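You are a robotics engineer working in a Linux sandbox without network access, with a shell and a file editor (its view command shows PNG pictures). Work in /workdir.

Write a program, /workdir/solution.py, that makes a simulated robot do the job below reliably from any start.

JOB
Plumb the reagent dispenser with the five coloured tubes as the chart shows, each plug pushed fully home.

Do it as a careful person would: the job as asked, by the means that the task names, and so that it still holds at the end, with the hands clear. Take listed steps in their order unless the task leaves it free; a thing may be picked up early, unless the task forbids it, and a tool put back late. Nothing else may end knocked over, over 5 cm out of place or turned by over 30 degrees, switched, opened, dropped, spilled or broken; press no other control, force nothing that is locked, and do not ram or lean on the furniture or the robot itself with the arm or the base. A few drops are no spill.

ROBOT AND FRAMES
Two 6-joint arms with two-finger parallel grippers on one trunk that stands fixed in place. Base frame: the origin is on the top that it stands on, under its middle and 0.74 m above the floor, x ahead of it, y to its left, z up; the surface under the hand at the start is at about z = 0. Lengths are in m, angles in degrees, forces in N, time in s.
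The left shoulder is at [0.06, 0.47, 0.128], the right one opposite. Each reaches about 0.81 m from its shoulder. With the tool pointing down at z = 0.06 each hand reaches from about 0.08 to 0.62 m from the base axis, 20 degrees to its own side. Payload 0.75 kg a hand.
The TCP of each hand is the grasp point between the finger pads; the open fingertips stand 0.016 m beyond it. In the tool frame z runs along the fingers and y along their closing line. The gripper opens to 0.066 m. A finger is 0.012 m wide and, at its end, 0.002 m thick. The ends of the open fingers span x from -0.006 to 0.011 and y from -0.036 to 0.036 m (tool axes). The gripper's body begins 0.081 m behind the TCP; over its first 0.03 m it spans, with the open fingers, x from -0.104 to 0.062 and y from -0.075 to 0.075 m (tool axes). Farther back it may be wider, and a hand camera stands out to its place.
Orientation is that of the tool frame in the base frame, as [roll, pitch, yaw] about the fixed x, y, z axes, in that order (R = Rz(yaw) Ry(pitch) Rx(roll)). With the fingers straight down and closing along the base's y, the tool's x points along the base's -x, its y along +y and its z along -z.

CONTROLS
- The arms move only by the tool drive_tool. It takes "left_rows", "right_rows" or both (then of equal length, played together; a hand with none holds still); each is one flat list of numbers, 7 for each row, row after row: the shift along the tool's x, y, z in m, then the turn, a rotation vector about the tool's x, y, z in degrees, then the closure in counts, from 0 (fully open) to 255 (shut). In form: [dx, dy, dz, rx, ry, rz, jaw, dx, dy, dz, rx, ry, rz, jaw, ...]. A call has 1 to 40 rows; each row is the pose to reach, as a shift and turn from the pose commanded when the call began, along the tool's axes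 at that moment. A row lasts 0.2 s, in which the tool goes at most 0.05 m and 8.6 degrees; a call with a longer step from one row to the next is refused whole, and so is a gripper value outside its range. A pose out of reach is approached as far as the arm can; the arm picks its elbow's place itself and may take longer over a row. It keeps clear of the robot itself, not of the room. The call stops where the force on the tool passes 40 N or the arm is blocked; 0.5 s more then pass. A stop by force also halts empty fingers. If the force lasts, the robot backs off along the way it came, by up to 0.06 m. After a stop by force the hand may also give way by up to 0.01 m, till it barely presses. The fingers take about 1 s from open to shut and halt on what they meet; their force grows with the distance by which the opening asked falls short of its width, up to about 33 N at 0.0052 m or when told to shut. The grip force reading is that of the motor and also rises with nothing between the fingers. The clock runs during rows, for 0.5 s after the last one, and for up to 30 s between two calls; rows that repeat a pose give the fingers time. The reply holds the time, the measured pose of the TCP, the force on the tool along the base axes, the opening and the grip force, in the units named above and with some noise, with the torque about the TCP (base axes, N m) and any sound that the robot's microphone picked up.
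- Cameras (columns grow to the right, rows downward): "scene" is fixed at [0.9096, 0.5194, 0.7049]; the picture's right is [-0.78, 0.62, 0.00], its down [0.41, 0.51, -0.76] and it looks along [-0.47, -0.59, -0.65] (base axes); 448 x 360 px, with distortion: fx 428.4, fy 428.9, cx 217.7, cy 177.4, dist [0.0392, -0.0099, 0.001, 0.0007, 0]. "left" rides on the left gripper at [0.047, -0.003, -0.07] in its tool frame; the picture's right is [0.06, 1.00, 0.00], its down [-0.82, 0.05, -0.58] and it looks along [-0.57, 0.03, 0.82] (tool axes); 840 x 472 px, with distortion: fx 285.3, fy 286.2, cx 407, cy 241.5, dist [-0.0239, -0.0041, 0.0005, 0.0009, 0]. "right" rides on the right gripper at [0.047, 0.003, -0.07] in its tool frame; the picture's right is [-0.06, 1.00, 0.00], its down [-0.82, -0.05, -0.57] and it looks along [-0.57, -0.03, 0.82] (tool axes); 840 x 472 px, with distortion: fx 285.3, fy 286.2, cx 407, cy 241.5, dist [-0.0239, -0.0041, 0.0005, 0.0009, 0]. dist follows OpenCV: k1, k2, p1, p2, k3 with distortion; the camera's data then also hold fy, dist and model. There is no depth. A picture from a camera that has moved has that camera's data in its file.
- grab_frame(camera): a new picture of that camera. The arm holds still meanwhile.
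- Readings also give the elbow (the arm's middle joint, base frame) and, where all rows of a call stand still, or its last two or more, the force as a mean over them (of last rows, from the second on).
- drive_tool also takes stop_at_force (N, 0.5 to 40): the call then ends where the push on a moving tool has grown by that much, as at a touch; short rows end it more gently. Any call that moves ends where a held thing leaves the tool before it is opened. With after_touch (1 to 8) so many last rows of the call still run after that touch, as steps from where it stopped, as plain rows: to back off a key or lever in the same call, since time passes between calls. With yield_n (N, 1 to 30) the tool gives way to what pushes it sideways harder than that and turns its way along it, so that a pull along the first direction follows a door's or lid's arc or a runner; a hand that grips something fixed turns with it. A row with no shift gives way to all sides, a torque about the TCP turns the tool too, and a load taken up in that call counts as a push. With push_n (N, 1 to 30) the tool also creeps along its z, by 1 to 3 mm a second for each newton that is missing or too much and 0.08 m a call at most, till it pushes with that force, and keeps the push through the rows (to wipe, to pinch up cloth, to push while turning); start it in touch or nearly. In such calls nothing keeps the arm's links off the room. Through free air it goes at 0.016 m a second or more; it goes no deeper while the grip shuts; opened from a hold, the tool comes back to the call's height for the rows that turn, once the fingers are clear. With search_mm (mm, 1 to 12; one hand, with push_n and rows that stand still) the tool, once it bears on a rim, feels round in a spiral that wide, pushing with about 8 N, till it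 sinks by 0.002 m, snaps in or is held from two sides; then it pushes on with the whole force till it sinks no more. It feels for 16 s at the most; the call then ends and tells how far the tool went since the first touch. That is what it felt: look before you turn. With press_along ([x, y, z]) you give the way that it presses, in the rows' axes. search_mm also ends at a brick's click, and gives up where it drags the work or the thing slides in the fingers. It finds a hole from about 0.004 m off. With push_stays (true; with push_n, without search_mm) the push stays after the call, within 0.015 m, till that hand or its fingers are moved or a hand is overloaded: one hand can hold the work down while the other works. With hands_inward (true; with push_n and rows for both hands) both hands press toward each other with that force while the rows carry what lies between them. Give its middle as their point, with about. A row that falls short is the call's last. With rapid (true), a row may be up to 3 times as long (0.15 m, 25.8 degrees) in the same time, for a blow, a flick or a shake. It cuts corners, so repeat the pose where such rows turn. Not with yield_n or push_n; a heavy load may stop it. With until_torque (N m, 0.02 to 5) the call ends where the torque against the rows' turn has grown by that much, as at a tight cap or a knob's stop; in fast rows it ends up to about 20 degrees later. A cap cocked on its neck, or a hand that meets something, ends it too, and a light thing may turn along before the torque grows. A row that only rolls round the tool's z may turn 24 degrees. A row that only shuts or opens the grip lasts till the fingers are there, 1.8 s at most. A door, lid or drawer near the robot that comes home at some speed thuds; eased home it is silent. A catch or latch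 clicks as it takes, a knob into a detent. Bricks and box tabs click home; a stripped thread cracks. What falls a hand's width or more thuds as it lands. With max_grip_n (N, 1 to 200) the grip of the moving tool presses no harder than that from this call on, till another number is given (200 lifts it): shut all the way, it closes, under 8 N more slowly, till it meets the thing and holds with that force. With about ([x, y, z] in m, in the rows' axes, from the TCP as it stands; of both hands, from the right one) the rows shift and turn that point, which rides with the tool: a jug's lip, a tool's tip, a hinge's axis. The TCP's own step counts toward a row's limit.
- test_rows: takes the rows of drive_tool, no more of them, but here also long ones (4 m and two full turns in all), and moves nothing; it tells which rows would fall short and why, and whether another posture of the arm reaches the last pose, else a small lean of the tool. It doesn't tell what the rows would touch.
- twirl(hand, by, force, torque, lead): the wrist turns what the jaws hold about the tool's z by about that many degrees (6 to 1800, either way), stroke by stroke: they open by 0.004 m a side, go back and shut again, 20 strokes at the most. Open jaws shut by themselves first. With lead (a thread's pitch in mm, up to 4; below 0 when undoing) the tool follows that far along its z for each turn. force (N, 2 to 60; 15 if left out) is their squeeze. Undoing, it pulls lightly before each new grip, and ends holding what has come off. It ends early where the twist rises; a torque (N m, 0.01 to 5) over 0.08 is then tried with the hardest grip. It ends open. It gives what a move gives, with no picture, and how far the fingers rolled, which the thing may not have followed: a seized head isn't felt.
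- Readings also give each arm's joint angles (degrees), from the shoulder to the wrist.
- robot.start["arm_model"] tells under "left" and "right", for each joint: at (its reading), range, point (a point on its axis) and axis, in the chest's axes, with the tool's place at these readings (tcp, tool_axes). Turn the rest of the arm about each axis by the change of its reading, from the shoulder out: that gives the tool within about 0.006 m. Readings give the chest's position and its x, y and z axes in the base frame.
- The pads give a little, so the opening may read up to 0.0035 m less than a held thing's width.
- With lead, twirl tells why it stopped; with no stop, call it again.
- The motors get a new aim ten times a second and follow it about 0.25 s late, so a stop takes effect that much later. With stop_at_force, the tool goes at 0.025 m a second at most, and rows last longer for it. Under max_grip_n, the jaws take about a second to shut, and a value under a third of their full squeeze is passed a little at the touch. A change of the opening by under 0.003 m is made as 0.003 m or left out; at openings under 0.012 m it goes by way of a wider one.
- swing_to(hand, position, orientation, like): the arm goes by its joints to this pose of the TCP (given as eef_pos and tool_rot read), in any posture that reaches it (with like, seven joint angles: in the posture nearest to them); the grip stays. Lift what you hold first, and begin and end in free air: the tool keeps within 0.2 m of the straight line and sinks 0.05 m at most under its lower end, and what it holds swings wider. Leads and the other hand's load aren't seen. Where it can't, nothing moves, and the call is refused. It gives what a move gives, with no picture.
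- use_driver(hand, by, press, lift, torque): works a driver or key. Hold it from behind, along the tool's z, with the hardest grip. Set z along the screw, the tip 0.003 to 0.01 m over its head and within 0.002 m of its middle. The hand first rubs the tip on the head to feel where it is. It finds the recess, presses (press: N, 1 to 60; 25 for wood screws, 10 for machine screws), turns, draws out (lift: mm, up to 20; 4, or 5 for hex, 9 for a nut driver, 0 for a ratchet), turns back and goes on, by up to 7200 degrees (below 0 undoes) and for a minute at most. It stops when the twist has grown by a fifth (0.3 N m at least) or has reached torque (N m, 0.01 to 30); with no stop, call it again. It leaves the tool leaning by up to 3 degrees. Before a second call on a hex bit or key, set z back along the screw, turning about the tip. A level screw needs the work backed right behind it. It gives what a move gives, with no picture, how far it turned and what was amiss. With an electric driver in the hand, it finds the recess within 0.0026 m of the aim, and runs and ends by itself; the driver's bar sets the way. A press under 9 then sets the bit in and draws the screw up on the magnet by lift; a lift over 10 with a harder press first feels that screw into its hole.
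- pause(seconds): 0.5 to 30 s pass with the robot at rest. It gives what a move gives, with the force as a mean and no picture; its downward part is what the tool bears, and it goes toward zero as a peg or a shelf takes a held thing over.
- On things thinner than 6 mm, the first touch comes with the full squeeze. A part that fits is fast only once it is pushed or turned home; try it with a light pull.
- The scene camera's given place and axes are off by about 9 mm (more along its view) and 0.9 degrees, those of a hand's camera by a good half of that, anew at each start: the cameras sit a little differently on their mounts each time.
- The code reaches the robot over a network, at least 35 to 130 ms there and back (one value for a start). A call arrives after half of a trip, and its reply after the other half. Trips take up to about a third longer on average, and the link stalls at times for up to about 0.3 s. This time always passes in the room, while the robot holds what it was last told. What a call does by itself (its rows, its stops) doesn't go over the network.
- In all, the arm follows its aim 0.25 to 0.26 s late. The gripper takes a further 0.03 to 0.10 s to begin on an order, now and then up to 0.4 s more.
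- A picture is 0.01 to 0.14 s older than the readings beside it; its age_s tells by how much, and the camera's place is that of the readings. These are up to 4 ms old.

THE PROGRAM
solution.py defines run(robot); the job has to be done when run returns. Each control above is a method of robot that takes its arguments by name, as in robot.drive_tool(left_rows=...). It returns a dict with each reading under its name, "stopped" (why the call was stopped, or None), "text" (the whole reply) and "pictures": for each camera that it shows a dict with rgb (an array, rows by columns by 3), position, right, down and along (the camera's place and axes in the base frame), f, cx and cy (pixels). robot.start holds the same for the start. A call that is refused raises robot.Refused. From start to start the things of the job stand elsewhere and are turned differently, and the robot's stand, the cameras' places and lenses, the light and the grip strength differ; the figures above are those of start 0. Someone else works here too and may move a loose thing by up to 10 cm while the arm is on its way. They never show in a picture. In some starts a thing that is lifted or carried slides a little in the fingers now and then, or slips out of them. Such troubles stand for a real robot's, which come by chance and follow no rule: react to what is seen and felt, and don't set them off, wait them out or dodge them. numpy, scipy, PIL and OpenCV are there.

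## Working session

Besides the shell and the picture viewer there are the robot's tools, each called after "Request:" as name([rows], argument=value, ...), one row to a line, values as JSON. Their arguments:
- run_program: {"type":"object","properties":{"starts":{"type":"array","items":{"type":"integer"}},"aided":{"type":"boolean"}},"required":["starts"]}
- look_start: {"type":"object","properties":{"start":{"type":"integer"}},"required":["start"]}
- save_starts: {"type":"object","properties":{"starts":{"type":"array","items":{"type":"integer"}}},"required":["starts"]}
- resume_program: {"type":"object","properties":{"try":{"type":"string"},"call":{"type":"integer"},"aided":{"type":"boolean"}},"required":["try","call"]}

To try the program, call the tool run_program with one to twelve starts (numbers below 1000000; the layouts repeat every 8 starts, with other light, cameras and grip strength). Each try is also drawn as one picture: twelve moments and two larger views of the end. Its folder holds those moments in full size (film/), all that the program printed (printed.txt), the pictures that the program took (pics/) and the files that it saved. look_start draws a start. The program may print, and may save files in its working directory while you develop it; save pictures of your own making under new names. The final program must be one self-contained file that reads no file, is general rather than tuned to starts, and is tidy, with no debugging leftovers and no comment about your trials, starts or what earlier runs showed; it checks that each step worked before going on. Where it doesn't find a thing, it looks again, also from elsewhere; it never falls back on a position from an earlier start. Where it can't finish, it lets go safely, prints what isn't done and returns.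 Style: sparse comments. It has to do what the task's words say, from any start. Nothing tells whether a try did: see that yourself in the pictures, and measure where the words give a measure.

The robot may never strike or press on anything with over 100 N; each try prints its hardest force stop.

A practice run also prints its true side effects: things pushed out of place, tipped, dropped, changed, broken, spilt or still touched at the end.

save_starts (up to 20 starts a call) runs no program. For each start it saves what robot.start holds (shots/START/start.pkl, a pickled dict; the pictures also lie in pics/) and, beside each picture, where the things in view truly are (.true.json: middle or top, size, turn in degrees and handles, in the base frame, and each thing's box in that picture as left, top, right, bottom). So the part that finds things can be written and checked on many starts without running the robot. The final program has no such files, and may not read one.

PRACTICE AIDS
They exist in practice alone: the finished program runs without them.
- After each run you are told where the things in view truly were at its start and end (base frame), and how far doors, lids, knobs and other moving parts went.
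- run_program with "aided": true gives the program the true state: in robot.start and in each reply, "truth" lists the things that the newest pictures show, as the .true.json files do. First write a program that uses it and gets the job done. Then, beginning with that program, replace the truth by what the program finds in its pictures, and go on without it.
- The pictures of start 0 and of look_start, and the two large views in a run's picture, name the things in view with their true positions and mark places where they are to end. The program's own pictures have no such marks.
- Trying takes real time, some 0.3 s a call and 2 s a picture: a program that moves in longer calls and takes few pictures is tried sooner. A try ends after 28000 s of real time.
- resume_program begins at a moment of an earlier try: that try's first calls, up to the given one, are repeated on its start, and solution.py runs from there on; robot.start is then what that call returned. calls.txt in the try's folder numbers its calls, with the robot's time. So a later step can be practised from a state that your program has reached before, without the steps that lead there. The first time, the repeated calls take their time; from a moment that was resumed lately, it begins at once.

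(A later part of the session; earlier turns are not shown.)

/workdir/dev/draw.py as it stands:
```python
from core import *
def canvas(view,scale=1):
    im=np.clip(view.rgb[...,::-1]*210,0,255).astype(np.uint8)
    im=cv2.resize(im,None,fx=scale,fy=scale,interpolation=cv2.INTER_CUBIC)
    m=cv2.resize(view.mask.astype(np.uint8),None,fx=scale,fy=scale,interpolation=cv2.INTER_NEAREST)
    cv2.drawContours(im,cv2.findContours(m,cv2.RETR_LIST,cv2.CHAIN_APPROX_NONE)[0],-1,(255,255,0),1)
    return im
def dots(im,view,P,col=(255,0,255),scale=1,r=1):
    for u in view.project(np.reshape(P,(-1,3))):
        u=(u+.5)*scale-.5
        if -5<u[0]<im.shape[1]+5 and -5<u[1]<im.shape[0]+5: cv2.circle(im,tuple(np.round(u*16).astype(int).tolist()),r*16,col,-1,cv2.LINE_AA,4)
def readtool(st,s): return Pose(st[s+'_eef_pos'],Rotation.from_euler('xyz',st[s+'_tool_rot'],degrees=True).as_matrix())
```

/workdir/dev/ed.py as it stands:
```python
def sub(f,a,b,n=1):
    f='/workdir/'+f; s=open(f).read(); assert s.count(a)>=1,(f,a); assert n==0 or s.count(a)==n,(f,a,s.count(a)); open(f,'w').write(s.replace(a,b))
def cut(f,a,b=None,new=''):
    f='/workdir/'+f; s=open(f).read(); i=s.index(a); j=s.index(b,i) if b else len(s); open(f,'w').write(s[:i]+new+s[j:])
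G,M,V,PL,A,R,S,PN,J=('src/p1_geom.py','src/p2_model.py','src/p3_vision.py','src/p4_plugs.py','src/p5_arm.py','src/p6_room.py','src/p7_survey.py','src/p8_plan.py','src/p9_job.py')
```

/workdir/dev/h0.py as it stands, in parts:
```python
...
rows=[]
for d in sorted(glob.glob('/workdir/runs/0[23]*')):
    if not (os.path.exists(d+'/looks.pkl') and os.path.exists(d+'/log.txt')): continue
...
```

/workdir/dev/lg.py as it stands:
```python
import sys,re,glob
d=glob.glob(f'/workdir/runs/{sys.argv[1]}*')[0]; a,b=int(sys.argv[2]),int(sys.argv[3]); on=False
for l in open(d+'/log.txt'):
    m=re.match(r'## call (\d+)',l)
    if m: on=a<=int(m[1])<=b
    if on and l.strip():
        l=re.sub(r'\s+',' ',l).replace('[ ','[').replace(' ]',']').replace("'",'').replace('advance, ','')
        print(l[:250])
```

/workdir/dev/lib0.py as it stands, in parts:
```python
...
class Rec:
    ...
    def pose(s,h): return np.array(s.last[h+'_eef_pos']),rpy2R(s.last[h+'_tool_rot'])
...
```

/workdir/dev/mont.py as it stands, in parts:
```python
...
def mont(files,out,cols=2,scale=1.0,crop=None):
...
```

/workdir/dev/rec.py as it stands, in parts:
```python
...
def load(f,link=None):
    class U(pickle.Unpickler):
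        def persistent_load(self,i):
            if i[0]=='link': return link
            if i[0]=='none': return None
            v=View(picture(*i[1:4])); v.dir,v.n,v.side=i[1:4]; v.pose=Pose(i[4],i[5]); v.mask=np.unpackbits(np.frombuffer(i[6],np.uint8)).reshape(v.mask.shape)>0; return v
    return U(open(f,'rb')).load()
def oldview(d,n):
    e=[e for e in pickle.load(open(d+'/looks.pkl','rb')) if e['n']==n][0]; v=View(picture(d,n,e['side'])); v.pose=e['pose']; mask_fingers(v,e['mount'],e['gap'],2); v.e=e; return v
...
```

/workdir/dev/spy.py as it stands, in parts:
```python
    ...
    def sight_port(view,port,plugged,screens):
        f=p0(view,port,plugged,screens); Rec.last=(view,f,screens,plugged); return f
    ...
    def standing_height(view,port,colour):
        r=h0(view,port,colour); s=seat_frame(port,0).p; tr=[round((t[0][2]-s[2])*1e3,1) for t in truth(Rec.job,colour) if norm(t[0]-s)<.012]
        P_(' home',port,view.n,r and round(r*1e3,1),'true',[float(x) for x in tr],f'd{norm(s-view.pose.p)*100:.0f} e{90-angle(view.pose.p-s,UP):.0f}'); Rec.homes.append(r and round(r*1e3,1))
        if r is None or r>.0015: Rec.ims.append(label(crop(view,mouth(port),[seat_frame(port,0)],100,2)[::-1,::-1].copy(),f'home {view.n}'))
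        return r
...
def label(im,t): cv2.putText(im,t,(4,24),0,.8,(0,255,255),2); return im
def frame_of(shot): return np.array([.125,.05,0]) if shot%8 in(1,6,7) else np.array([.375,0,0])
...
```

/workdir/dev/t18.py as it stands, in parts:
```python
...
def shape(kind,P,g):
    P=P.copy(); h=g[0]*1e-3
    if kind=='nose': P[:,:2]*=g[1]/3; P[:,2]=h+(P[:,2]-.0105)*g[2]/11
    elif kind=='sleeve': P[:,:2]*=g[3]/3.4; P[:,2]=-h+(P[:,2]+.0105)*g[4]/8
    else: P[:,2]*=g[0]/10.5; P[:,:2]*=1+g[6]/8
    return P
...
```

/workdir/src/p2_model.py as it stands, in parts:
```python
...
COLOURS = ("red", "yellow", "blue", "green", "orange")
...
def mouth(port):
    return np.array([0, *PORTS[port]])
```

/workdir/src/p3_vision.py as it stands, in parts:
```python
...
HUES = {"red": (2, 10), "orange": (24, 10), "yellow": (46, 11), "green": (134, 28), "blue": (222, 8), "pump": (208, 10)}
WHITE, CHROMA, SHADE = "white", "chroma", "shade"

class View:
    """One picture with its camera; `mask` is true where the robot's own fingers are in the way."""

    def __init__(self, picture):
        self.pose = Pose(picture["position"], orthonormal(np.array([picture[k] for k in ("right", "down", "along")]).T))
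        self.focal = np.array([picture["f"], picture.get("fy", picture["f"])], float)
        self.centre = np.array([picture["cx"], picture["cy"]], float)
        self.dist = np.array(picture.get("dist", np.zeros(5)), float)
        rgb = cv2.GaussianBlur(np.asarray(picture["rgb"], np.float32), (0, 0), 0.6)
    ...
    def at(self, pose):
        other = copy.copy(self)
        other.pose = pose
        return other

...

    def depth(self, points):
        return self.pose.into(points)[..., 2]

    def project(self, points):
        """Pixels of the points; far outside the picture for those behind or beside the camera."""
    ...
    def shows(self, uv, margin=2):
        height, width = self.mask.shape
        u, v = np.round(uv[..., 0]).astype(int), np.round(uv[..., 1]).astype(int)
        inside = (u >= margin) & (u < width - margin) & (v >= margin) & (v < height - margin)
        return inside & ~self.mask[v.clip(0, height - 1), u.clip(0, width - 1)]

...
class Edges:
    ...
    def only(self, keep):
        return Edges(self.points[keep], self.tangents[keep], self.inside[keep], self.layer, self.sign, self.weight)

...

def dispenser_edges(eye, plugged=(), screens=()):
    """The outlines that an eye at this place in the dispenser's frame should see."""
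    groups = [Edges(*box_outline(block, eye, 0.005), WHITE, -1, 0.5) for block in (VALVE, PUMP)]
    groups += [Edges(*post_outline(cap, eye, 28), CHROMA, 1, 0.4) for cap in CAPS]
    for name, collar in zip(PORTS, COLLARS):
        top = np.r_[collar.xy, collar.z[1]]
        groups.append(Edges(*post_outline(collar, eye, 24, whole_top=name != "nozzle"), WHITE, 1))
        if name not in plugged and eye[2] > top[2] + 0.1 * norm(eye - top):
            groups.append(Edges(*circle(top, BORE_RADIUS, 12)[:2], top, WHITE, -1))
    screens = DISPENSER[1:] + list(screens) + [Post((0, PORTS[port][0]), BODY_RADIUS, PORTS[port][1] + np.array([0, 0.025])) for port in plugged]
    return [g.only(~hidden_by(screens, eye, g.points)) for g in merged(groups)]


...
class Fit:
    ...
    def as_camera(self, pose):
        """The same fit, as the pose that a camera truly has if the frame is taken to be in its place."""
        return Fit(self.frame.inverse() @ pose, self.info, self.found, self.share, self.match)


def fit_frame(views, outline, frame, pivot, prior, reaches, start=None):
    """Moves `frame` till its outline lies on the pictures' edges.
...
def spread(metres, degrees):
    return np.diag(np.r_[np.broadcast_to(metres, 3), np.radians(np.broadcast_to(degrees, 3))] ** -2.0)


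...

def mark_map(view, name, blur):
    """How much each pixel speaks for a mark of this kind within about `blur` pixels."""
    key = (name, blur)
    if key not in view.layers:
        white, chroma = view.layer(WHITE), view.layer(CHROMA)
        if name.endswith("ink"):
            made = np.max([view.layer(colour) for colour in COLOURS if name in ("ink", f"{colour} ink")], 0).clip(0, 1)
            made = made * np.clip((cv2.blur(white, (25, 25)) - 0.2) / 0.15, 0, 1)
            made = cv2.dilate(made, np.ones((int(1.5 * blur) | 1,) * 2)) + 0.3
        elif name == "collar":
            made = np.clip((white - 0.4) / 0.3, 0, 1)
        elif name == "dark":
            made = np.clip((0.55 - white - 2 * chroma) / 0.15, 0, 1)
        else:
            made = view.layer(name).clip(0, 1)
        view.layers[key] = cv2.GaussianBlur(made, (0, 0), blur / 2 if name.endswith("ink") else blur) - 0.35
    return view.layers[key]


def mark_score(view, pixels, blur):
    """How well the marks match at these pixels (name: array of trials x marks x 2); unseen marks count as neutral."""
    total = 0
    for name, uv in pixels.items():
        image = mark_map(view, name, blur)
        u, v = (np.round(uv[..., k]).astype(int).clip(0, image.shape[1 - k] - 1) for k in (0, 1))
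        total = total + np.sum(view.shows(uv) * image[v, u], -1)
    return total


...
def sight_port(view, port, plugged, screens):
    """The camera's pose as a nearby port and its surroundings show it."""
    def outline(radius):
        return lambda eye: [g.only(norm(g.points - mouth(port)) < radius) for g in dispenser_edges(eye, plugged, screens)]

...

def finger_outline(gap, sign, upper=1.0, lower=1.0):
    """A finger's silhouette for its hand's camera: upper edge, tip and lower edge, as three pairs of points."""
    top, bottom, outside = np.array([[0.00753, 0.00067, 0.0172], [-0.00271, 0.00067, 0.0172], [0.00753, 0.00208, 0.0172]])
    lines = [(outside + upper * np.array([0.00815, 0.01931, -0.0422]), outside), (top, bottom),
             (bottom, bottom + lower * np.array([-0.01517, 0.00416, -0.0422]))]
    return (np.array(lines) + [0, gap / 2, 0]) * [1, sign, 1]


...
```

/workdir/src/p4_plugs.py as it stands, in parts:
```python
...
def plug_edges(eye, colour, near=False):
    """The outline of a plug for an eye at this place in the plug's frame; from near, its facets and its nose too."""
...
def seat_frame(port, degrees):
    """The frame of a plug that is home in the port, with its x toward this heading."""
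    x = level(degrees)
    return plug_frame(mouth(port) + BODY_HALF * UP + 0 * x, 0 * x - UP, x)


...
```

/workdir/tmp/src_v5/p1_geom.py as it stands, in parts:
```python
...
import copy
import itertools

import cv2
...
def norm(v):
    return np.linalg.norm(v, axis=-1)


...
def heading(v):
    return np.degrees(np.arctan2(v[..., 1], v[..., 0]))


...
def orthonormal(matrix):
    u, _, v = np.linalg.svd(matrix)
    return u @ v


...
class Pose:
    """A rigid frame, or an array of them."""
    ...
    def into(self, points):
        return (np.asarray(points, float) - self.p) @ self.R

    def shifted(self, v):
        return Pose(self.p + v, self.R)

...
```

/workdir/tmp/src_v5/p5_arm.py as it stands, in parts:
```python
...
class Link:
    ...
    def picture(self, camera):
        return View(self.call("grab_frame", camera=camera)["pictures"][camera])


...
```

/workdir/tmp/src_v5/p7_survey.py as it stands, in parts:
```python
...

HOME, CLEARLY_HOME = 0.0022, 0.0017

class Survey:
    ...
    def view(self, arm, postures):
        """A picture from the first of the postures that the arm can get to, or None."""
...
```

```bash
cd /workdir/dev; cat > h7.py <<'E'
from spy import *
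ims=[]
for d in sorted(glob.glob('/workdir/runs/03[0-3]*')):
    if not os.path.exists(d+'/log.txt'): continue
    col=None; res=[]
    L={e['n']:e for e in pickle.load(open(d+'/looks.pkl','rb'))}; F=frame_of(int(d.split('start')[1]))
    for m in re.finditer(r'home ([a-zA-Z]+(?: [A-Z0-9]+(?= \d))?) (\d+) (\S+) true \[([-\d.]*)\]',open(d+'/log.txt').read()):
        port,n=m[1],int(m[2]); e=L[n]; s=seat_frame(port,0).p
        T=[t for t in e['truth'] if 'plug' in t['name'] and norm(np.array(t['centre'])-F-s)<.012]
        if not T: continue
        pl={p:t['name'].split()[0] for p in PORTS for t in e['truth'] if 'plug' in t['name'] and norm(np.array(t['centre'])-F-seat_frame(p,0).p)<.012}
        v=oldview(d,n); f=sight_port(v,port,pl,[]); w=v.at(f.frame); h=standing_height(w,port,pl[port]); true=(T[0]['centre'][2]-mouth(port)[2]-.01)*1e3
        res.append((port[0]+port[-1],round(true),None if h is None else round(float(h)*1e3,1)))
        if h is None or abs(h*1e3-true)>1.7:
            im=canvas(w,4)
            for g in dispenser_edges(w.pose.p,pl): dots(im,w,g.points,(0,255,0),4)
            P=seat_frame(port,heading(w.pose.p-s)).shifted((h or 0)*UP)
            for g in plug_edges(P.into(w.pose.p),pl[port],True): dots(im,w,P.out(g.points),(255,0,255),4)
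            u=(w.project(mouth(port)+.008*UP)*4).astype(int).clip(0,[3300,1800]); ims.append(label(cv2.copyMakeBorder(im,300,300,300,300,0)[u[1]+60:u[1]+540,u[0]+130:u[0]+470][::-1,::-1].copy(),f'{d[-2:]}/{n} {res[-1][1:]}'))
    print(d[-11:],' '.join(f'{a}:{b}/{c}' for a,b,c in res))
mont.mont(ims[:12],'/workdir/tmp/m.png',6,.8)
E
python h7.py
```

```text
/030_start3 vT:0/1.3 pN:0/0.7 v1:0/0.9 v2:0/0.7 bB:0/0.6 bC:0/0.1 bA:0/1.3 v3:0/-0.6 ne:0/0.3 pT:0/-0.1 pN:0/0.9 vT:0/0.5
031_start12 v2:0/0.6 bA:0/0.4 v3:0/0.4 bB:0/0.8 ne:1/1.2 pT:0/-0.1 pN:0/0.4 vT:0/0.3 v2:0/0.1 bA:0/0.1 bB:1/1.0 v3:3/3.3 vT:0/-0.2 v3:3/3.0 pT:0/-0.1 pN:0/0.4 v3:3/2.5 ne:1/-2.7 v3:3/3.3 v3:2/2.5 v3:2/2.5 v3:2/2.1 bB:1/1.6 v2:0/0.8 vT:2/1.6 bA:0/0.9 ne:1/-2.3 pT:0/0.5 pN:0/1.2 pN:0/0.3 pN:0/1.0 vT:2/1.8 vT:2/2.8 vT:2/1.7 vT:2/2.0 vT:2/2.1 vT:2/1.6 vT:1/1.2 vT:1/1.3 vT:1/1.3 vT:1/1.3 vT:1/1.5 vT:1/1.2 vT:1/1.1 vT:1/1.1 vT:1/1.2 vT:1/1.0 vT:1/0.9 vT:1/1.2 vT:1/0.9 vT:1/1.3 vT:1/1.2 vT:1/1.2 vT:1/1.1 vT:1/1.1 vT:1/1.4 vT:2/1.5 v2:0/0.6 bA:0/-0.1 ne:1/1.7 ne:1/0.9 pT:0/-0.0 ne:1/-2.6 pN:0/1.3 vT:1/1.5 vT:1/1.5 vT:1/1.0
031_start13 v1:0/0.4 bC:0/0.2 ne:0/0.2 pT:0/0.1 v2:0/0.4 bA:0/0.4 vT:0/0.4 pN:0/0.1 v1:0/0.2 v2:0/0.7 bC:0/0.7 ne:0/0.5 pT:0/-0.0 vT:0/-0.2 pN:0/0.1 v2:0/0.7 v2:0/0.5 bA:0/0.2 v1:0/0.3 v2:0/0.7 bC:0/0.8 bA:0/0.6 ne:0/-3.8 pT:0/0.1 v3:5/5.9 v3:5/5.3 v3:1/0.9 bB:0/0.5 v1:0/0.5 v2:0/0.6 bC:0/-0.0 bA:0/0.7 bB:0/0.0 ne:0/0.5 pT:0/-0.2 vT:0/-0.0 pN:0/0.8
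/031_start8 v1:0/0.4 bC:0/0.4 v2:0/1.1 bA:0/1.0 v3:0/0.6 bB:0/0.8 vT:0/0.5 pN:0/-0.0 bC:0/1.3 bA:0/0.5 bB:0/0.7 pN:0/0.3 bC:0/0.8 bA:0/1.1 bB:0/1.3 pN:0/1.1 bC:0/0.4 bA:0/1.6 bB:0/1.2 bA:0/1.1 bA:0/0.2 pN:0/0.1
032_start16 v1:0/0.3 bC:0/1.2 ne:7/7.7 ne:7/3.1 ne:0/1.0 pT:0/0.5 v2:0/0.3 bA:0/0.8 v3:0/0.4 bB:0/0.7 vT:0/-0.0
033_start17 
033_start19 ne:0/-3.4 pT:0/0.1 v1:0/0.1 bC:0/0.7 v2:0/0.3 bA:0/0.2 v3:0/0.6 bB:0/0.0 pN:0/0.9 pN:0/0.2 ne:0/0.8 pT:0/0.5 v1:0/0.5 bC:0/0.4 v2:0/0.7 bB:0/1.0 bA:0/0.8
033_start20 ne:5/1.4 pT:0/0.5 v1:0/0.4 bC:0/0.4 v2:0/0.3 bA:0/0.7 v3:0/0.9 bB:0/0.6 pN:0/-0.0
033_start21 v1:0/0.6 bC:0/0.4 v2:0/0.5 bA:0/0.6 ne:0/1.1 pT:0/0.4 v3:0/0.4 bB:0/None
033_start22 
033_start24 ne:6/6.9 ne:6/7.5 ne:0/-3.6 pT:0/0.4 v1:0/0.3 bC:0/0.2 v2:0/0.2 bA:0/0.4 v3:0/0.6 bB:0/1.1 vT:0/0.7 pN:0/0.1 ne:0/0.7 pT:0/0.6 v1:0/0.5 bC:0/-0.1 v2:0/0.9 bB:0/0.4 bA:0/1.1 v3:0/0.8 vT:0/1.0 pN:0/-0.7
```

View /workdir/tmp/m.png

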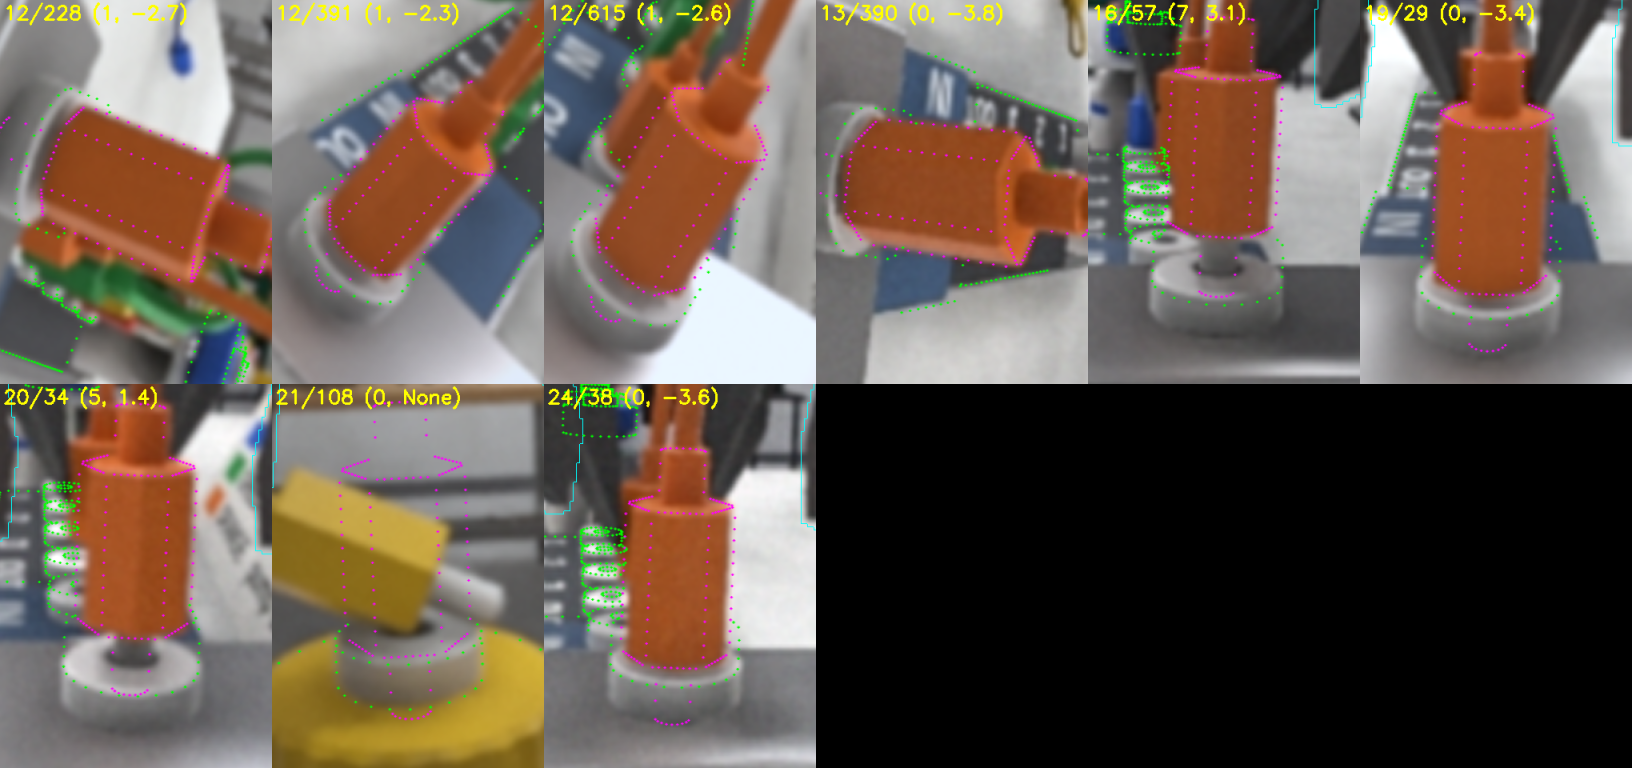

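```bash
cd /workdir/dev; cat > h8.py <<'E'
from spy import *
cases=[]
for d in sorted(glob.glob('/workdir/runs/0[23]*')):
    if not os.path.exists(d+'/log.txt') or not os.path.exists(d+'/looks.pkl'): continue
    L={e['n']:e for e in pickle.load(open(d+'/looks.pkl','rb'))}; F=frame_of(int(d.split('start')[1])); txt=open(d+'/log.txt').read()
    for m in re.finditer(r'home nozzle (\d+) ',txt):
        n=int(m[1]); e=L[n]; s=seat_frame('nozzle',0).p
        T=[t for t in e['truth'] if 'plug' in t['name'] and norm(np.array(t['centre'])-F-s)<.012]
        if not T: continue
        pl={p:t['name'].split()[0] for p in PORTS for t in e['truth'] if 'plug' in t['name'] and norm(np.array(t['centre'])-F-seat_frame(p,0).p)<.012}
        cases.append((oldview(d,n),pl,(T[0]['centre'][2]-.116)*1e3))
src=open('/workdir/src/p3_vision.py').read()
def test(tag):
    out=[]
    for v,pl,true in cases:
        f=sight_port(v,'nozzle',pl,[]); h=standing_height(v.at(f.frame),'nozzle',pl['nozzle']); out.append(99 if h is None else h*1e3-true)
    print(tag,np.round(out,1))
test('old')
exec(src.replace('whole_top=name != "nozzle"','whole_top=True').replace('class View','class View0'),core.__dict__); sight_port=core.sight_port
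test('whole')
E
python h8.py
```

```text
old [ 0.2  0.8  0.3  0.2 -3.7 -3.3  0.7 -0.1 -3.6  0.2  0.5 -3.8  0.5  0.7 -3.9  1.  -3.4  0.8 -3.6  1.1  0.9  1.5 -3.6  0.7]
whole [0.7 1.  1.  1.6 1.5 1.6 1.2 0.9 1.6 0.9 1.7 0.9 0.9 0.9 0.9 1.5 1.7 1.5 0.9 1.5 1.4 1.7 1.7 1.5]
```

```bash
cd /workdir/dev; python - <<'E'
from ed import *
sub(V,'def dispenser_edges(eye, plugged=(), screens=()):','def dispenser_edges(eye, plugged=(), screens=(), fine=False):')
sub(V,'whole_top=name != "nozzle")','whole_top=not (fine and name == "nozzle"))')
cut(V,'    def outline(radius):','def finger_outline','''    def nearby(eye):
        return [g.only(norm(g.points - mouth(port)) < 0.028) for g in dispenser_edges(eye, plugged, screens, True)]

    rough = fit_frame([view], lambda eye: dispenser_edges(eye, plugged, screens), Pose(), view.pose.p, spread(0.002, 0.5), (10, 8, 5, 3, 2)).frame
    return fit_frame([view], nearby, rough, rough.out(mouth(port)), spread(0.0005, 0.05), (4, 3, 2, 2)).as_camera(view.pose)


''')
E
sed -i '/^exec(src/,$d' h8.py; python h8.py
```

```text
old [0.3 0.9 0.9 1.2 1.2 1.4 1.  0.9 1.5 0.7 1.6 0.8 0.6 0.8 1.  1.2 1.6 1.5 0.9 1.3 1.3 1.6 1.5 1.2]
```

```bash
cd /workdir/dev; python - <<'E'
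from ed import *
sub(V,'def dispenser_edges(eye, plugged=(), screens=(), fine=False):','def dispenser_edges(eye, plugged=(), screens=()):')
sub(V,'whole_top=not (fine and name == "nozzle"))','whole_top=True)')
cut(V,'    def nearby(eye):','def finger_outline','''    def outline(radius):
        return lambda eye: [g.only(norm(g.points - mouth(port)) < radius) for g in dispenser_edges(eye, plugged, screens)]

    rough = fit_frame([view], outline(1.0), Pose(), view.pose.p, spread(0.002, 0.5), (10, 8, 5, 3, 2)).frame
    return fit_frame([view], outline(0.028), rough, rough.out(mouth(port)), spread(0.0005, 0.05), (3, 2, 2)).as_camera(view.pose)


''')
sub(G,'import itertools\n','import functools\nimport itertools\n')
cut(V,'class View:','    def depth','''class Photo:
    """A picture's pixels, with the gains that even out its brightness and colour cast."""

    def __init__(self, rgb):
        self.pixels, self.gain = np.array(rgb, np.uint8), np.ones(3, np.float32)
        pixels = cv2.GaussianBlur(np.float32(self.pixels), (0, 0), 0.6)[::4, ::4].reshape(-1, 3)
        value = pixels.mean(1)
        grey = (value > 70) & (pixels.max(1) < 250) & (np.ptp(pixels, axis=1) < 0.25 * value)
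        if grey.sum() > 200:
            self.gain /= np.median(pixels[grey] / value[grey, None], 0)
        self.gain /= max(np.percentile(value, 90), 120)


@functools.lru_cache(4)
def planes(photo):
    """The red, green and blue of a photo, and its hue."""
    rgb = cv2.GaussianBlur(photo.pixels * photo.gain, (0, 0), 0.6)
    return (*cv2.split(rgb), cv2.extractChannel(cv2.cvtColor(rgb, cv2.COLOR_RGB2HSV), 0))


@functools.lru_cache(72)
def layer_of(photo, name):
    r, g, b, hue = planes(photo)
    least, most = np.minimum(np.minimum(r, g), b), np.maximum(np.maximum(r, g), b)
    if name in (WHITE, CHROMA):
        return least if name == WHITE else most - least
    if name == SHADE:
        return 0.7 * np.log(most + 0.1)
    middle, width = HUES[name.split()[0]]
    if name.endswith("tint"):
        return sum(plane * float(1.225 * np.cos(np.radians(middle - own))) for plane, own in ((r, 0), (g, 120), (b, 240)))
    off = 180 - np.abs(180 - np.abs(hue - middle))
    return np.clip(np.clip(2.5 - 2 * off / width, 0, 1) * (most - least) / (most + 0.08) / (0.4 if name == "pump" else 0.55), 0, 1.3)


class View:
    """One picture with its camera; `mask` is true where the robot's own fingers are in the way."""

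    def __init__(self, picture):
        self.pose = Pose(picture["position"], orthonormal(np.array([picture[k] for k in ("right", "down", "along")]).T))
        self.focal = np.array([picture["f"], picture.get("fy", picture["f"])], float)
        self.centre = np.array([picture["cx"], picture["cy"]], float)
        self.dist = np.array(picture.get("dist", np.zeros(5)), float)
        self.photo = Photo(picture["rgb"])
        self.mask = np.zeros(self.photo.pixels.shape[:2], bool)

    def at(self, pose):
        other = copy.copy(self)
        other.pose = pose
        return other

    def layer(self, name):
        return layer_of(self.photo, name)

''')
cut(V,'def mark_map(view','def mark_score','''@functools.lru_cache(240)
def mark_map(photo, name, blur):
    """By how many percent each pixel speaks for a mark of this kind within about `blur` pixels."""
    white = layer_of(photo, WHITE)
    if name.endswith("ink"):
        made = np.max([layer_of(photo, colour) for colour in COLOURS if name in ("ink", f"{colour} ink")], 0).clip(0, 1)
        made = made * np.clip((cv2.blur(white, (25, 25)) - 0.2) / 0.15, 0, 1)
        made, blur = cv2.dilate(made, np.ones((int(1.5 * blur) | 1,) * 2)) + 0.3, blur / 2
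    elif name == "collar":
        made = np.clip((white - 0.4) / 0.3, 0, 1)
    elif name == "dark":
        made = np.clip((0.55 - white - 2 * layer_of(photo, CHROMA)) / 0.15, 0, 1)
    else:
        made = layer_of(photo, name).clip(0, 1)
    return np.round(100 * cv2.GaussianBlur(made, (0, 0), blur) - 35).astype(np.int8)


''')
sub(V,'mark_map(view, name, blur)','mark_map(view.photo, name, blur)')
sub(V,'np.sum(view.shows(uv) * image[v, u], -1)','np.sum(view.shows(uv) * image[v, u], -1) / 100')
sub(S,'HOME, CLEARLY_HOME = 0.0022, 0.0017','HOME, CLEARLY_HOME = 0.002, 0.0014')
sub('dev/draw.py','view.rgb[...,::-1]*210','(view.photo.pixels*view.photo.gain)[...,::-1]*210')
E
grep -n "\.rgb\|\.layers" ../src/*.py; python - <<'E'
from spy import *
v=oldview('/workdir/runs/033_start20',110)
for n in (WHITE,CHROMA,SHADE,'red','red tint','pump'):
    t=time.time(); l=v.layer(n); print(n,l.dtype,round(time.time()-t,4),l.mean())
E
python h8.py; python lg.py 033_start24 300 700 | grep -v "^ follow\|^ port\|^ held\|^ .[0-9]*N" | cut -c1-220
```

```text
white float32 0.0117 0.45529673
chroma float32 0.001 0.08732029
shade float32 0.0019 -0.4308087
red float32 0.0044 0.07520492
red tint float32 0.0023 0.041126873
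pump float32 0.0038 0.014661918
old [0.7 1.  1.  1.6 1.5 1.6 1.2 0.9 1.6 0.9 1.7 0.9 0.9 0.9 0.9 1.5 1.7 1.5 0.9 1.5 1.4 1.7 1.7 1.5]
## call 323 t=678 cpu=130 yellow seated [] held [] unsure [] 
## call 338 t=703 cpu=131 yellow seated [] held [l] unsure [] 
 laid l [0.141 0.418 0.01] 90 dip 0 
## call 344 t=721 cpu=133 yellow seated [] held [] unsure [] 
## call 361 t=751 cpu=135 yellow seated [] held [l] unsure [] 
 laid l [0.165 0.36 0.009] 75 dip 0 
## call 367 t=774 cpu=139 yellow seated [] held [] unsure [] 
## call 383 t=796 cpu=142 yellow seated [] held [l] unsure [] 
 TROUBLE 394 the free plug was not found [([0.048, 0.186, 0.073], 2.0, 15), ([0.133, 0.065, 0.474], 63.0, 158)] [catch, spot_hanging] 
## call 394 t=825 cpu=146 yellow seated [] held [l] unsure [] 
 hanging want [0.11 0.06 0.07] at [0.056 0.194 0.07] held l [0.13 0.061 0.472] [0.34 0.01 0.94] tilt 17 cost [] lean [] clear [] 
 hanging want [0.11 0.06 0.07] at [0.051 0.166 0.129] held l [0.107 -0.096 0.472] [0.3 -0.17 0.94] tilt 47 cost 12.4 lean 115 clear 17 
 <drag r c408 2665 deepest 13> 
 TROUBLE 415 the free plug was not found [([-0.1, -0.132, 0.175], -124.0, 12), ([-0.038, -0.166, 0.415], -10.0, 157)] [catch, spot_hanging] 
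## call 415 t=909 cpu=167 yellow seated [] held [l] unsure [] STUCK 
 laid l [0.166 0.42 0.009] 90 dip 0 
## call 420 t=926 cpu=168 yellow seated [] held [] unsure [] 
## call 436 t=949 cpu=170 yellow seated [] held [l] unsure [] 
 hanging want [0.11 0.03 0.13] at [0.137 0.067 0.103] held l [0.141 0.049 0.528] [0.51 0.28 0.82] tilt 14 cost 4.7 lean 53 clear 15 
 hanging want [0.11 0.06 0.1] at [0.118 0.065 0.104] held l [0.112 0.044 0.527] [0.5 0.28 0.82] tilt 4 cost 7.4 lean 53 clear 16 
 hanging want [0.11 0.06 0.07] at [0.11 0.065 0.071] held l [0.103 0.042 0.495] [0.5 0.29 0.82] tilt 7 cost 3.9 lean 53 clear 15 
## call 464 t=1017 cpu=182 yellow seated [] held [l, r] unsure [] 
## call 484 t=1051 cpu=184 yellow seated [valve 3] held [r] unsure [] 
 traced [142, 143, 144, 145, 146, 147, 148, 149] {orange: 768, blue: 552, red: 799, yellow: 846} cpu 7 
## call 522 t=1129 cpu=195 green seated [] held [] unsure [] 
 <drag r c531 364 deepest 12> follow 153 [-0.6 0.4 0.2 0.2 0.7 -0.3] tilt 90 
 <drag r c533 1838 deepest 26> <drag r c534 117 deepest 26> <drag r c536 1819 deepest 26> held r 154 gap 0.0149 pad [0.5 -0.2 -3.6] lean 127.8 chg 1.8 7.4 0.55 
## call 538 t=1165 cpu=198 green seated [] held [r] unsure [] 
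 laid r [0.165 -0.449 0.011] -90 dip 0 
## call 545 t=1188 cpu=201 green seated [] held [] unsure [] 
## call 561 t=1207 cpu=203 green seated [] held [r] unsure [] 
 laid r [0.14 -0.39 0.011] -105 dip 0 
## call 567 t=1230 cpu=205 green seated [] held [] unsure [] 
## call 583 t=1255 cpu=207 green seated [] held [r] unsure [] 
 hanging want [0.11 0.06 0.1] at [0.122 0.055 0.109] held r [0.133 0.081 0.371] [0.47 0.3 0.83] tilt 38 cost 7.2 lean 90 clear 16 
 hanging want [0.14 0.06 0.07] at [0.141 0.063 0.069] held r [0.155 0.084 0.331] [0.47 0.3 0.83] tilt 15 cost 1.4 lean 47 clear 16 
## call 606 t=1300 cpu=212 green seated [] held [l, r] unsure [] 
## call 621 t=1333 cpu=216 green seated [valve OUT] held [r] unsure [] 
 <drag r c639 383 deepest 7> 
 traced [180, 181, 182, 183, 184, 185] {orange: 994, blue: 618, red: 1287, yellow: 854, green: 534} cpu 5 
 home nozzle 186 1.5 true [-0.6] d13 e6 
 home pump OUT 186 1.4 true [-0.6] d21 e13 
 home valve 1 187 0.7 true [-0.6] d18 e21 
 home bottle C 187 0.5 true [-0.6] d15 e2 
 home valve 2 187 0.9 true [-0.6] d20 e19 
 home bottle B 187 0.7 true [-0.6] d17 e2 
 home bottle A 188 1.2 true [-0.6] d14 e17 
 home valve 3 189 0.9 true [-0.6] d18 e20 
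 home valve OUT 189 0.9 true [-0.6] d20 e18 
 home pump IN 190 0.1 true [-0.6] d19 e30 
 gauged 5 {nozzle: 1.5, pump OUT: 1.4, valve 1: 0.7, bottle C: 0.5, valve 2: 0.9, bottle A: 1.2, valve 3: 0.9, bottle B: 0.7, valve OUT: 0.9, pump IN: 0.1} 
```

```bash
cd /workdir/dev; python lg.py 033_start19 390 700 | grep -v "^ port\|^ held\|^ .[0-9]*N\|^ home" | cut -c1-250
```

```text
## call 399 t=799 cpu=157 green seated [] held [r] unsure [] 
 hanging want [0.11 0.06 0.13] at [0.229 -0.028 0.007] held r [0.132 0.046 0.404] [0.45 -0.3 0.84] tilt 89 cost [] lean [] clear [] 
 TROUBLE 418 the free plug was not found [([-0.06, 0.091, 0.291], 20.0, 21), ([-0.004, 0.044, 0.558], 48.0, 146)] [catch, spot_hanging] 
## call 418 t=841 cpu=160 green seated [] held [r] unsure [] 
 hanging want [0.11 0.06 0.13] at [0.103 0.091 0.128] held r [0.139 0.044 0.397] [0.45 -0.29 0.84] tilt 22 cost 2.9 lean 53 clear 16 
 follow 124 [-3.6 -3.7 -2.8 -4.7 -3.4 -6.1] tilt 16 
 follow 125 [-0.1 1.4 1.7 -1.8 0.5 -1.2] tilt 15 
## call 436 t=880 cpu=166 green seated [] held [l, r] unsure [] 
## call 453 t=914 cpu=171 green seated [pump IN] held [l] unsure [] 
 <drag l c454 114 deepest 7> held l 131 gap 0.0128 pad [-1. 0. -0.3] lean 20.2 chg 1.5 32.2 0.24 0.45 0.34 0.31 0.32 0.34 0.33 
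 <drag l c461 277 deepest 9> held l 133 gap 0.0128 pad [5.9 0.7 -7.4] lean 17.4 chg 3.4 0.9 0.58 
 <drag l c464 1149 deepest 15> held l 134 gap 0.0128 pad [5.1 0.8 -8.4] lean 15.5 chg 1.0 1.9 0.5 
 TROUBLE 468 a pose is out of reach [([-0.003, 0.038, 0.109], -168.0, 67), ([-0.001, 0.102, 0.082], 41.0, 2)] [insert, find_bore, align, settle, slide, straight] 
## call 468 t=946 cpu=175 green seated [pump IN] held [l] unsure [] 
 laid l [0.141 0.089 0.014] -90 dip 15 
## call 474 t=966 cpu=179 green seated [pump IN] held [] unsure [] 
 TROUBLE 501 no loose plug within reach [([0.055, 0.075, 0.008], 11.0, 89), ([0.0, 0.102, 0.082], 42.0, 2)] [pick] 
## call 501 t=1014 cpu=183 green seated [pump IN] held [] unsure [] 
 TROUBLE 528 no loose plug within reach [([0.055, 0.075, 0.008], 11.0, 89), ([0.0, 0.102, 0.082], 42.0, 2)] [pick] 
## call 528 t=1077 cpu=189 green seated [pump IN] held [] unsure [] 
 TROUBLE 554 no loose plug within reach [([0.055, 0.075, 0.008], 11.0, 89), ([0.0, 0.102, 0.082], 42.0, 2)] [pick] 
## call 554 t=1124 cpu=195 green seated [pump IN] held [] unsure [] 
 TROUBLE 580 no loose plug within reach [([0.055, 0.075, 0.008], 11.0, 89), ([0.0, 0.102, 0.082], 42.0, 2)] [pick] 
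## call 580 t=1171 cpu=199 green seated [pump IN] held [] unsure [] STUCK 
 [-8N 3.1] [-11N 45.3 pop] held r 176 gap 0.0142 pad [1.4 0.1 1.1] lean 57.6 chg 0.5 4.7 0.84 
## call 591 t=1190 cpu=200 green seated [] held [r] unsure [] 
 TROUBLE 603 the free plug was not found [([0.136, 0.095, 0.246], 42.0, 87), ([0.136, 0.041, 0.404], 19.0, 148)] [catch, spot_hanging] 
## call 603 t=1218 cpu=202 green seated [] held [r] unsure [] 
 TROUBLE 615 the free plug was not found [([0.136, 0.095, 0.246], 42.0, 87), ([0.133, 0.045, 0.401], 19.0, 148)] [catch, spot_hanging] 
## call 615 t=1250 cpu=205 green seated [] held [r] unsure [] STUCK 
 laid r [0.166 -0.419 0.009] -75 dip 0 
## call 619 t=1262 cpu=206 green seated [] held [] unsure [] 
 TROUBLE 642 no loose plug within reach [([0.198, -0.392, -0.732], 130.0, 90), ([0.31, -0.393, -0.728], -120.0, 60)] [pick] 
## call 642 t=1304 cpu=208 green seated [] held [] unsure [] 
 TROUBLE 664 no loose plug within reach [([0.198, -0.392, -0.732], 130.0, 90), ([0.31, -0.393, -0.728], -120.0, 60)] [pick] 
 traced [207, 208, 209, 210, 211, 212, 213, 214] {orange: 584, blue: 573, red: 855, yellow: 809} cpu 5 
 gauged 4 {nozzle: 0.9, pump OUT: 1.0, valve 1: 1.1, bottle C: 0.6, valve 2: 1.0, bottle A: 1.2, valve 3: None, bottle B: 1.1} 
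## call 692 t=1436 cpu=219 green seated [] held [] unsure [] 
```

```bash
cd /workdir/dev; python lg.py 033_start21 330 440 | grep -v "^ port\|^ held\|^ .[0-9]*N\|^ home" | cut -c1-250;  python lg.py 033_start21 640 700 | grep -v "^ port\|^ held\|^ .[0-9]*N\|^ home" | cut -c1-250; head -1 ../runs/033_start{19,20,21,24}/log.txt
```

```text
## call 344 t=682 cpu=127 yellow seated [] held [l, r] unsure [] 
## call 364 t=719 cpu=132 yellow seated [valve 3] held [r] unsure [] 
 TROUBLE 406 the arm was stopped: stopped in row 4 (right hand): the force on the tool passed its limit at 40 N (the readings are from after the stop); the commanded pose is now the measured one [([0.001, -0.212, 0.131], -129.0, 58), ([0.0, 0.0, 0.07
## call 406 t=778 cpu=134 yellow seated [valve 3, bottle B] held [] unsure [bottle B] 
 TROUBLE 414 the fingers did not close on the plug [([0.08, -0.278, 0.008], -131.0, 88), ([0.0, 0.0, 0.07], -110.0, 1)] [retake, grab] 
## call 414 t=790 cpu=135 yellow seated [valve 3] held [] unsure [] 
 follow 111 [-0.1 0.6 -0.3 -1.4 1.1 -1.9] tilt 90 
 follow 112 [-0.5 0.8 -0.2 -0.6 0.5 -0.2] tilt 90 
## call 431 t=822 cpu=136 yellow seated [valve 3] held [r] unsure [] 
 laid r [0.166 -0.301 0.009] -75 dip 0 
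## call 436 t=830 cpu=137 yellow seated [valve 3] held [] unsure [] 
 follow 116 [0.2 -1.3 0.5 -1.1 1.6 0.3] tilt 90 
 follow 117 [0.1 -0.1 -0.1 -0.4 0.2 -0.7] tilt 90 
## call 653 t=1148 cpu=169 yellow seated [valve 3] held [r] unsure [] 
 laid r [0.165 -0.299 0.01] -75 dip 0 
 traced [169, 170, 171, 172, 173, 174, 175] {blue: 600, red: 896, orange: 514} cpu 6 
## call 676 t=1201 cpu=177 green seated [] held [] unsure [] 
 follow 178 [2.5 1.8 -0.1 -0.2 0.3 -0.4] tilt 90 
 follow 179 [-0. 0.7 -0.1 -0. 0.3 0.2] tilt 90 
## call 691 t=1221 cpu=178 green seated [] held [l] unsure [] 
 hanging want [0.11 0.06 0.13] at [0.152 0.061 0.131] held l [0.112 0.026 0.397] [0.02 -0.59 0.81] tilt 14 cost 1.4 lean 53 clear 16 
==> ../runs/033_start19/log.txt <==
stacked [] [('orange', {'l': 'nozzle', 'r': 'pump OUT'}), ('blue', {'l': 'valve 1', 'r': 'bottle C'}), ('red', {'l': 'valve 2', 'r': 'bottle A'}), ('yellow', {'l': 'valve 3', 'r': 'bottle B'}), ('green', {'r': 'pump IN', 'l': 'valve OUT'})]

==> ../runs/033_start20/log.txt <==
stacked [] [('orange', {'l': 'nozzle', 'r': 'pump OUT'}), ('blue', {'l': 'valve 1', 'r': 'bottle C'}), ('red', {'l': 'valve 2', 'r': 'bottle A'}), ('yellow', {'l': 'valve 3', 'r': 'bottle B'}), ('green', {'r': 'pump IN', 'l': 'valve OUT'})]

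==> ../runs/033_start21/log.txt <==
stacked [('green', 'yellow')] [('blue', {'l': 'valve 1', 'r': 'bottle C'}), ('red', {'l': 'valve 2', 'r': 'bottle A'}), ('orange', {'l': 'nozzle', 'r': 'pump OUT'}), ('yellow', {'l': 'valve 3', 'r': 'bottle B'}), ('green', {'l': 'valve OUT', 'r': 'pump IN'})]

==> ../runs/033_start24/log.txt <==
stacked [('orange', 'red')] [('orange', {'l': 'nozzle', 'r': 'pump OUT'}), ('blue', {'l': 'valve 1', 'r': 'bottle C'}), ('red', {'l': 'valve 2', 'r': 'bottle A'}), ('yellow', {'l': 'valve 3', 'r': 'bottle B'}), ('green', {'l': 'valve OUT', 'r': 'pump IN'})]
```

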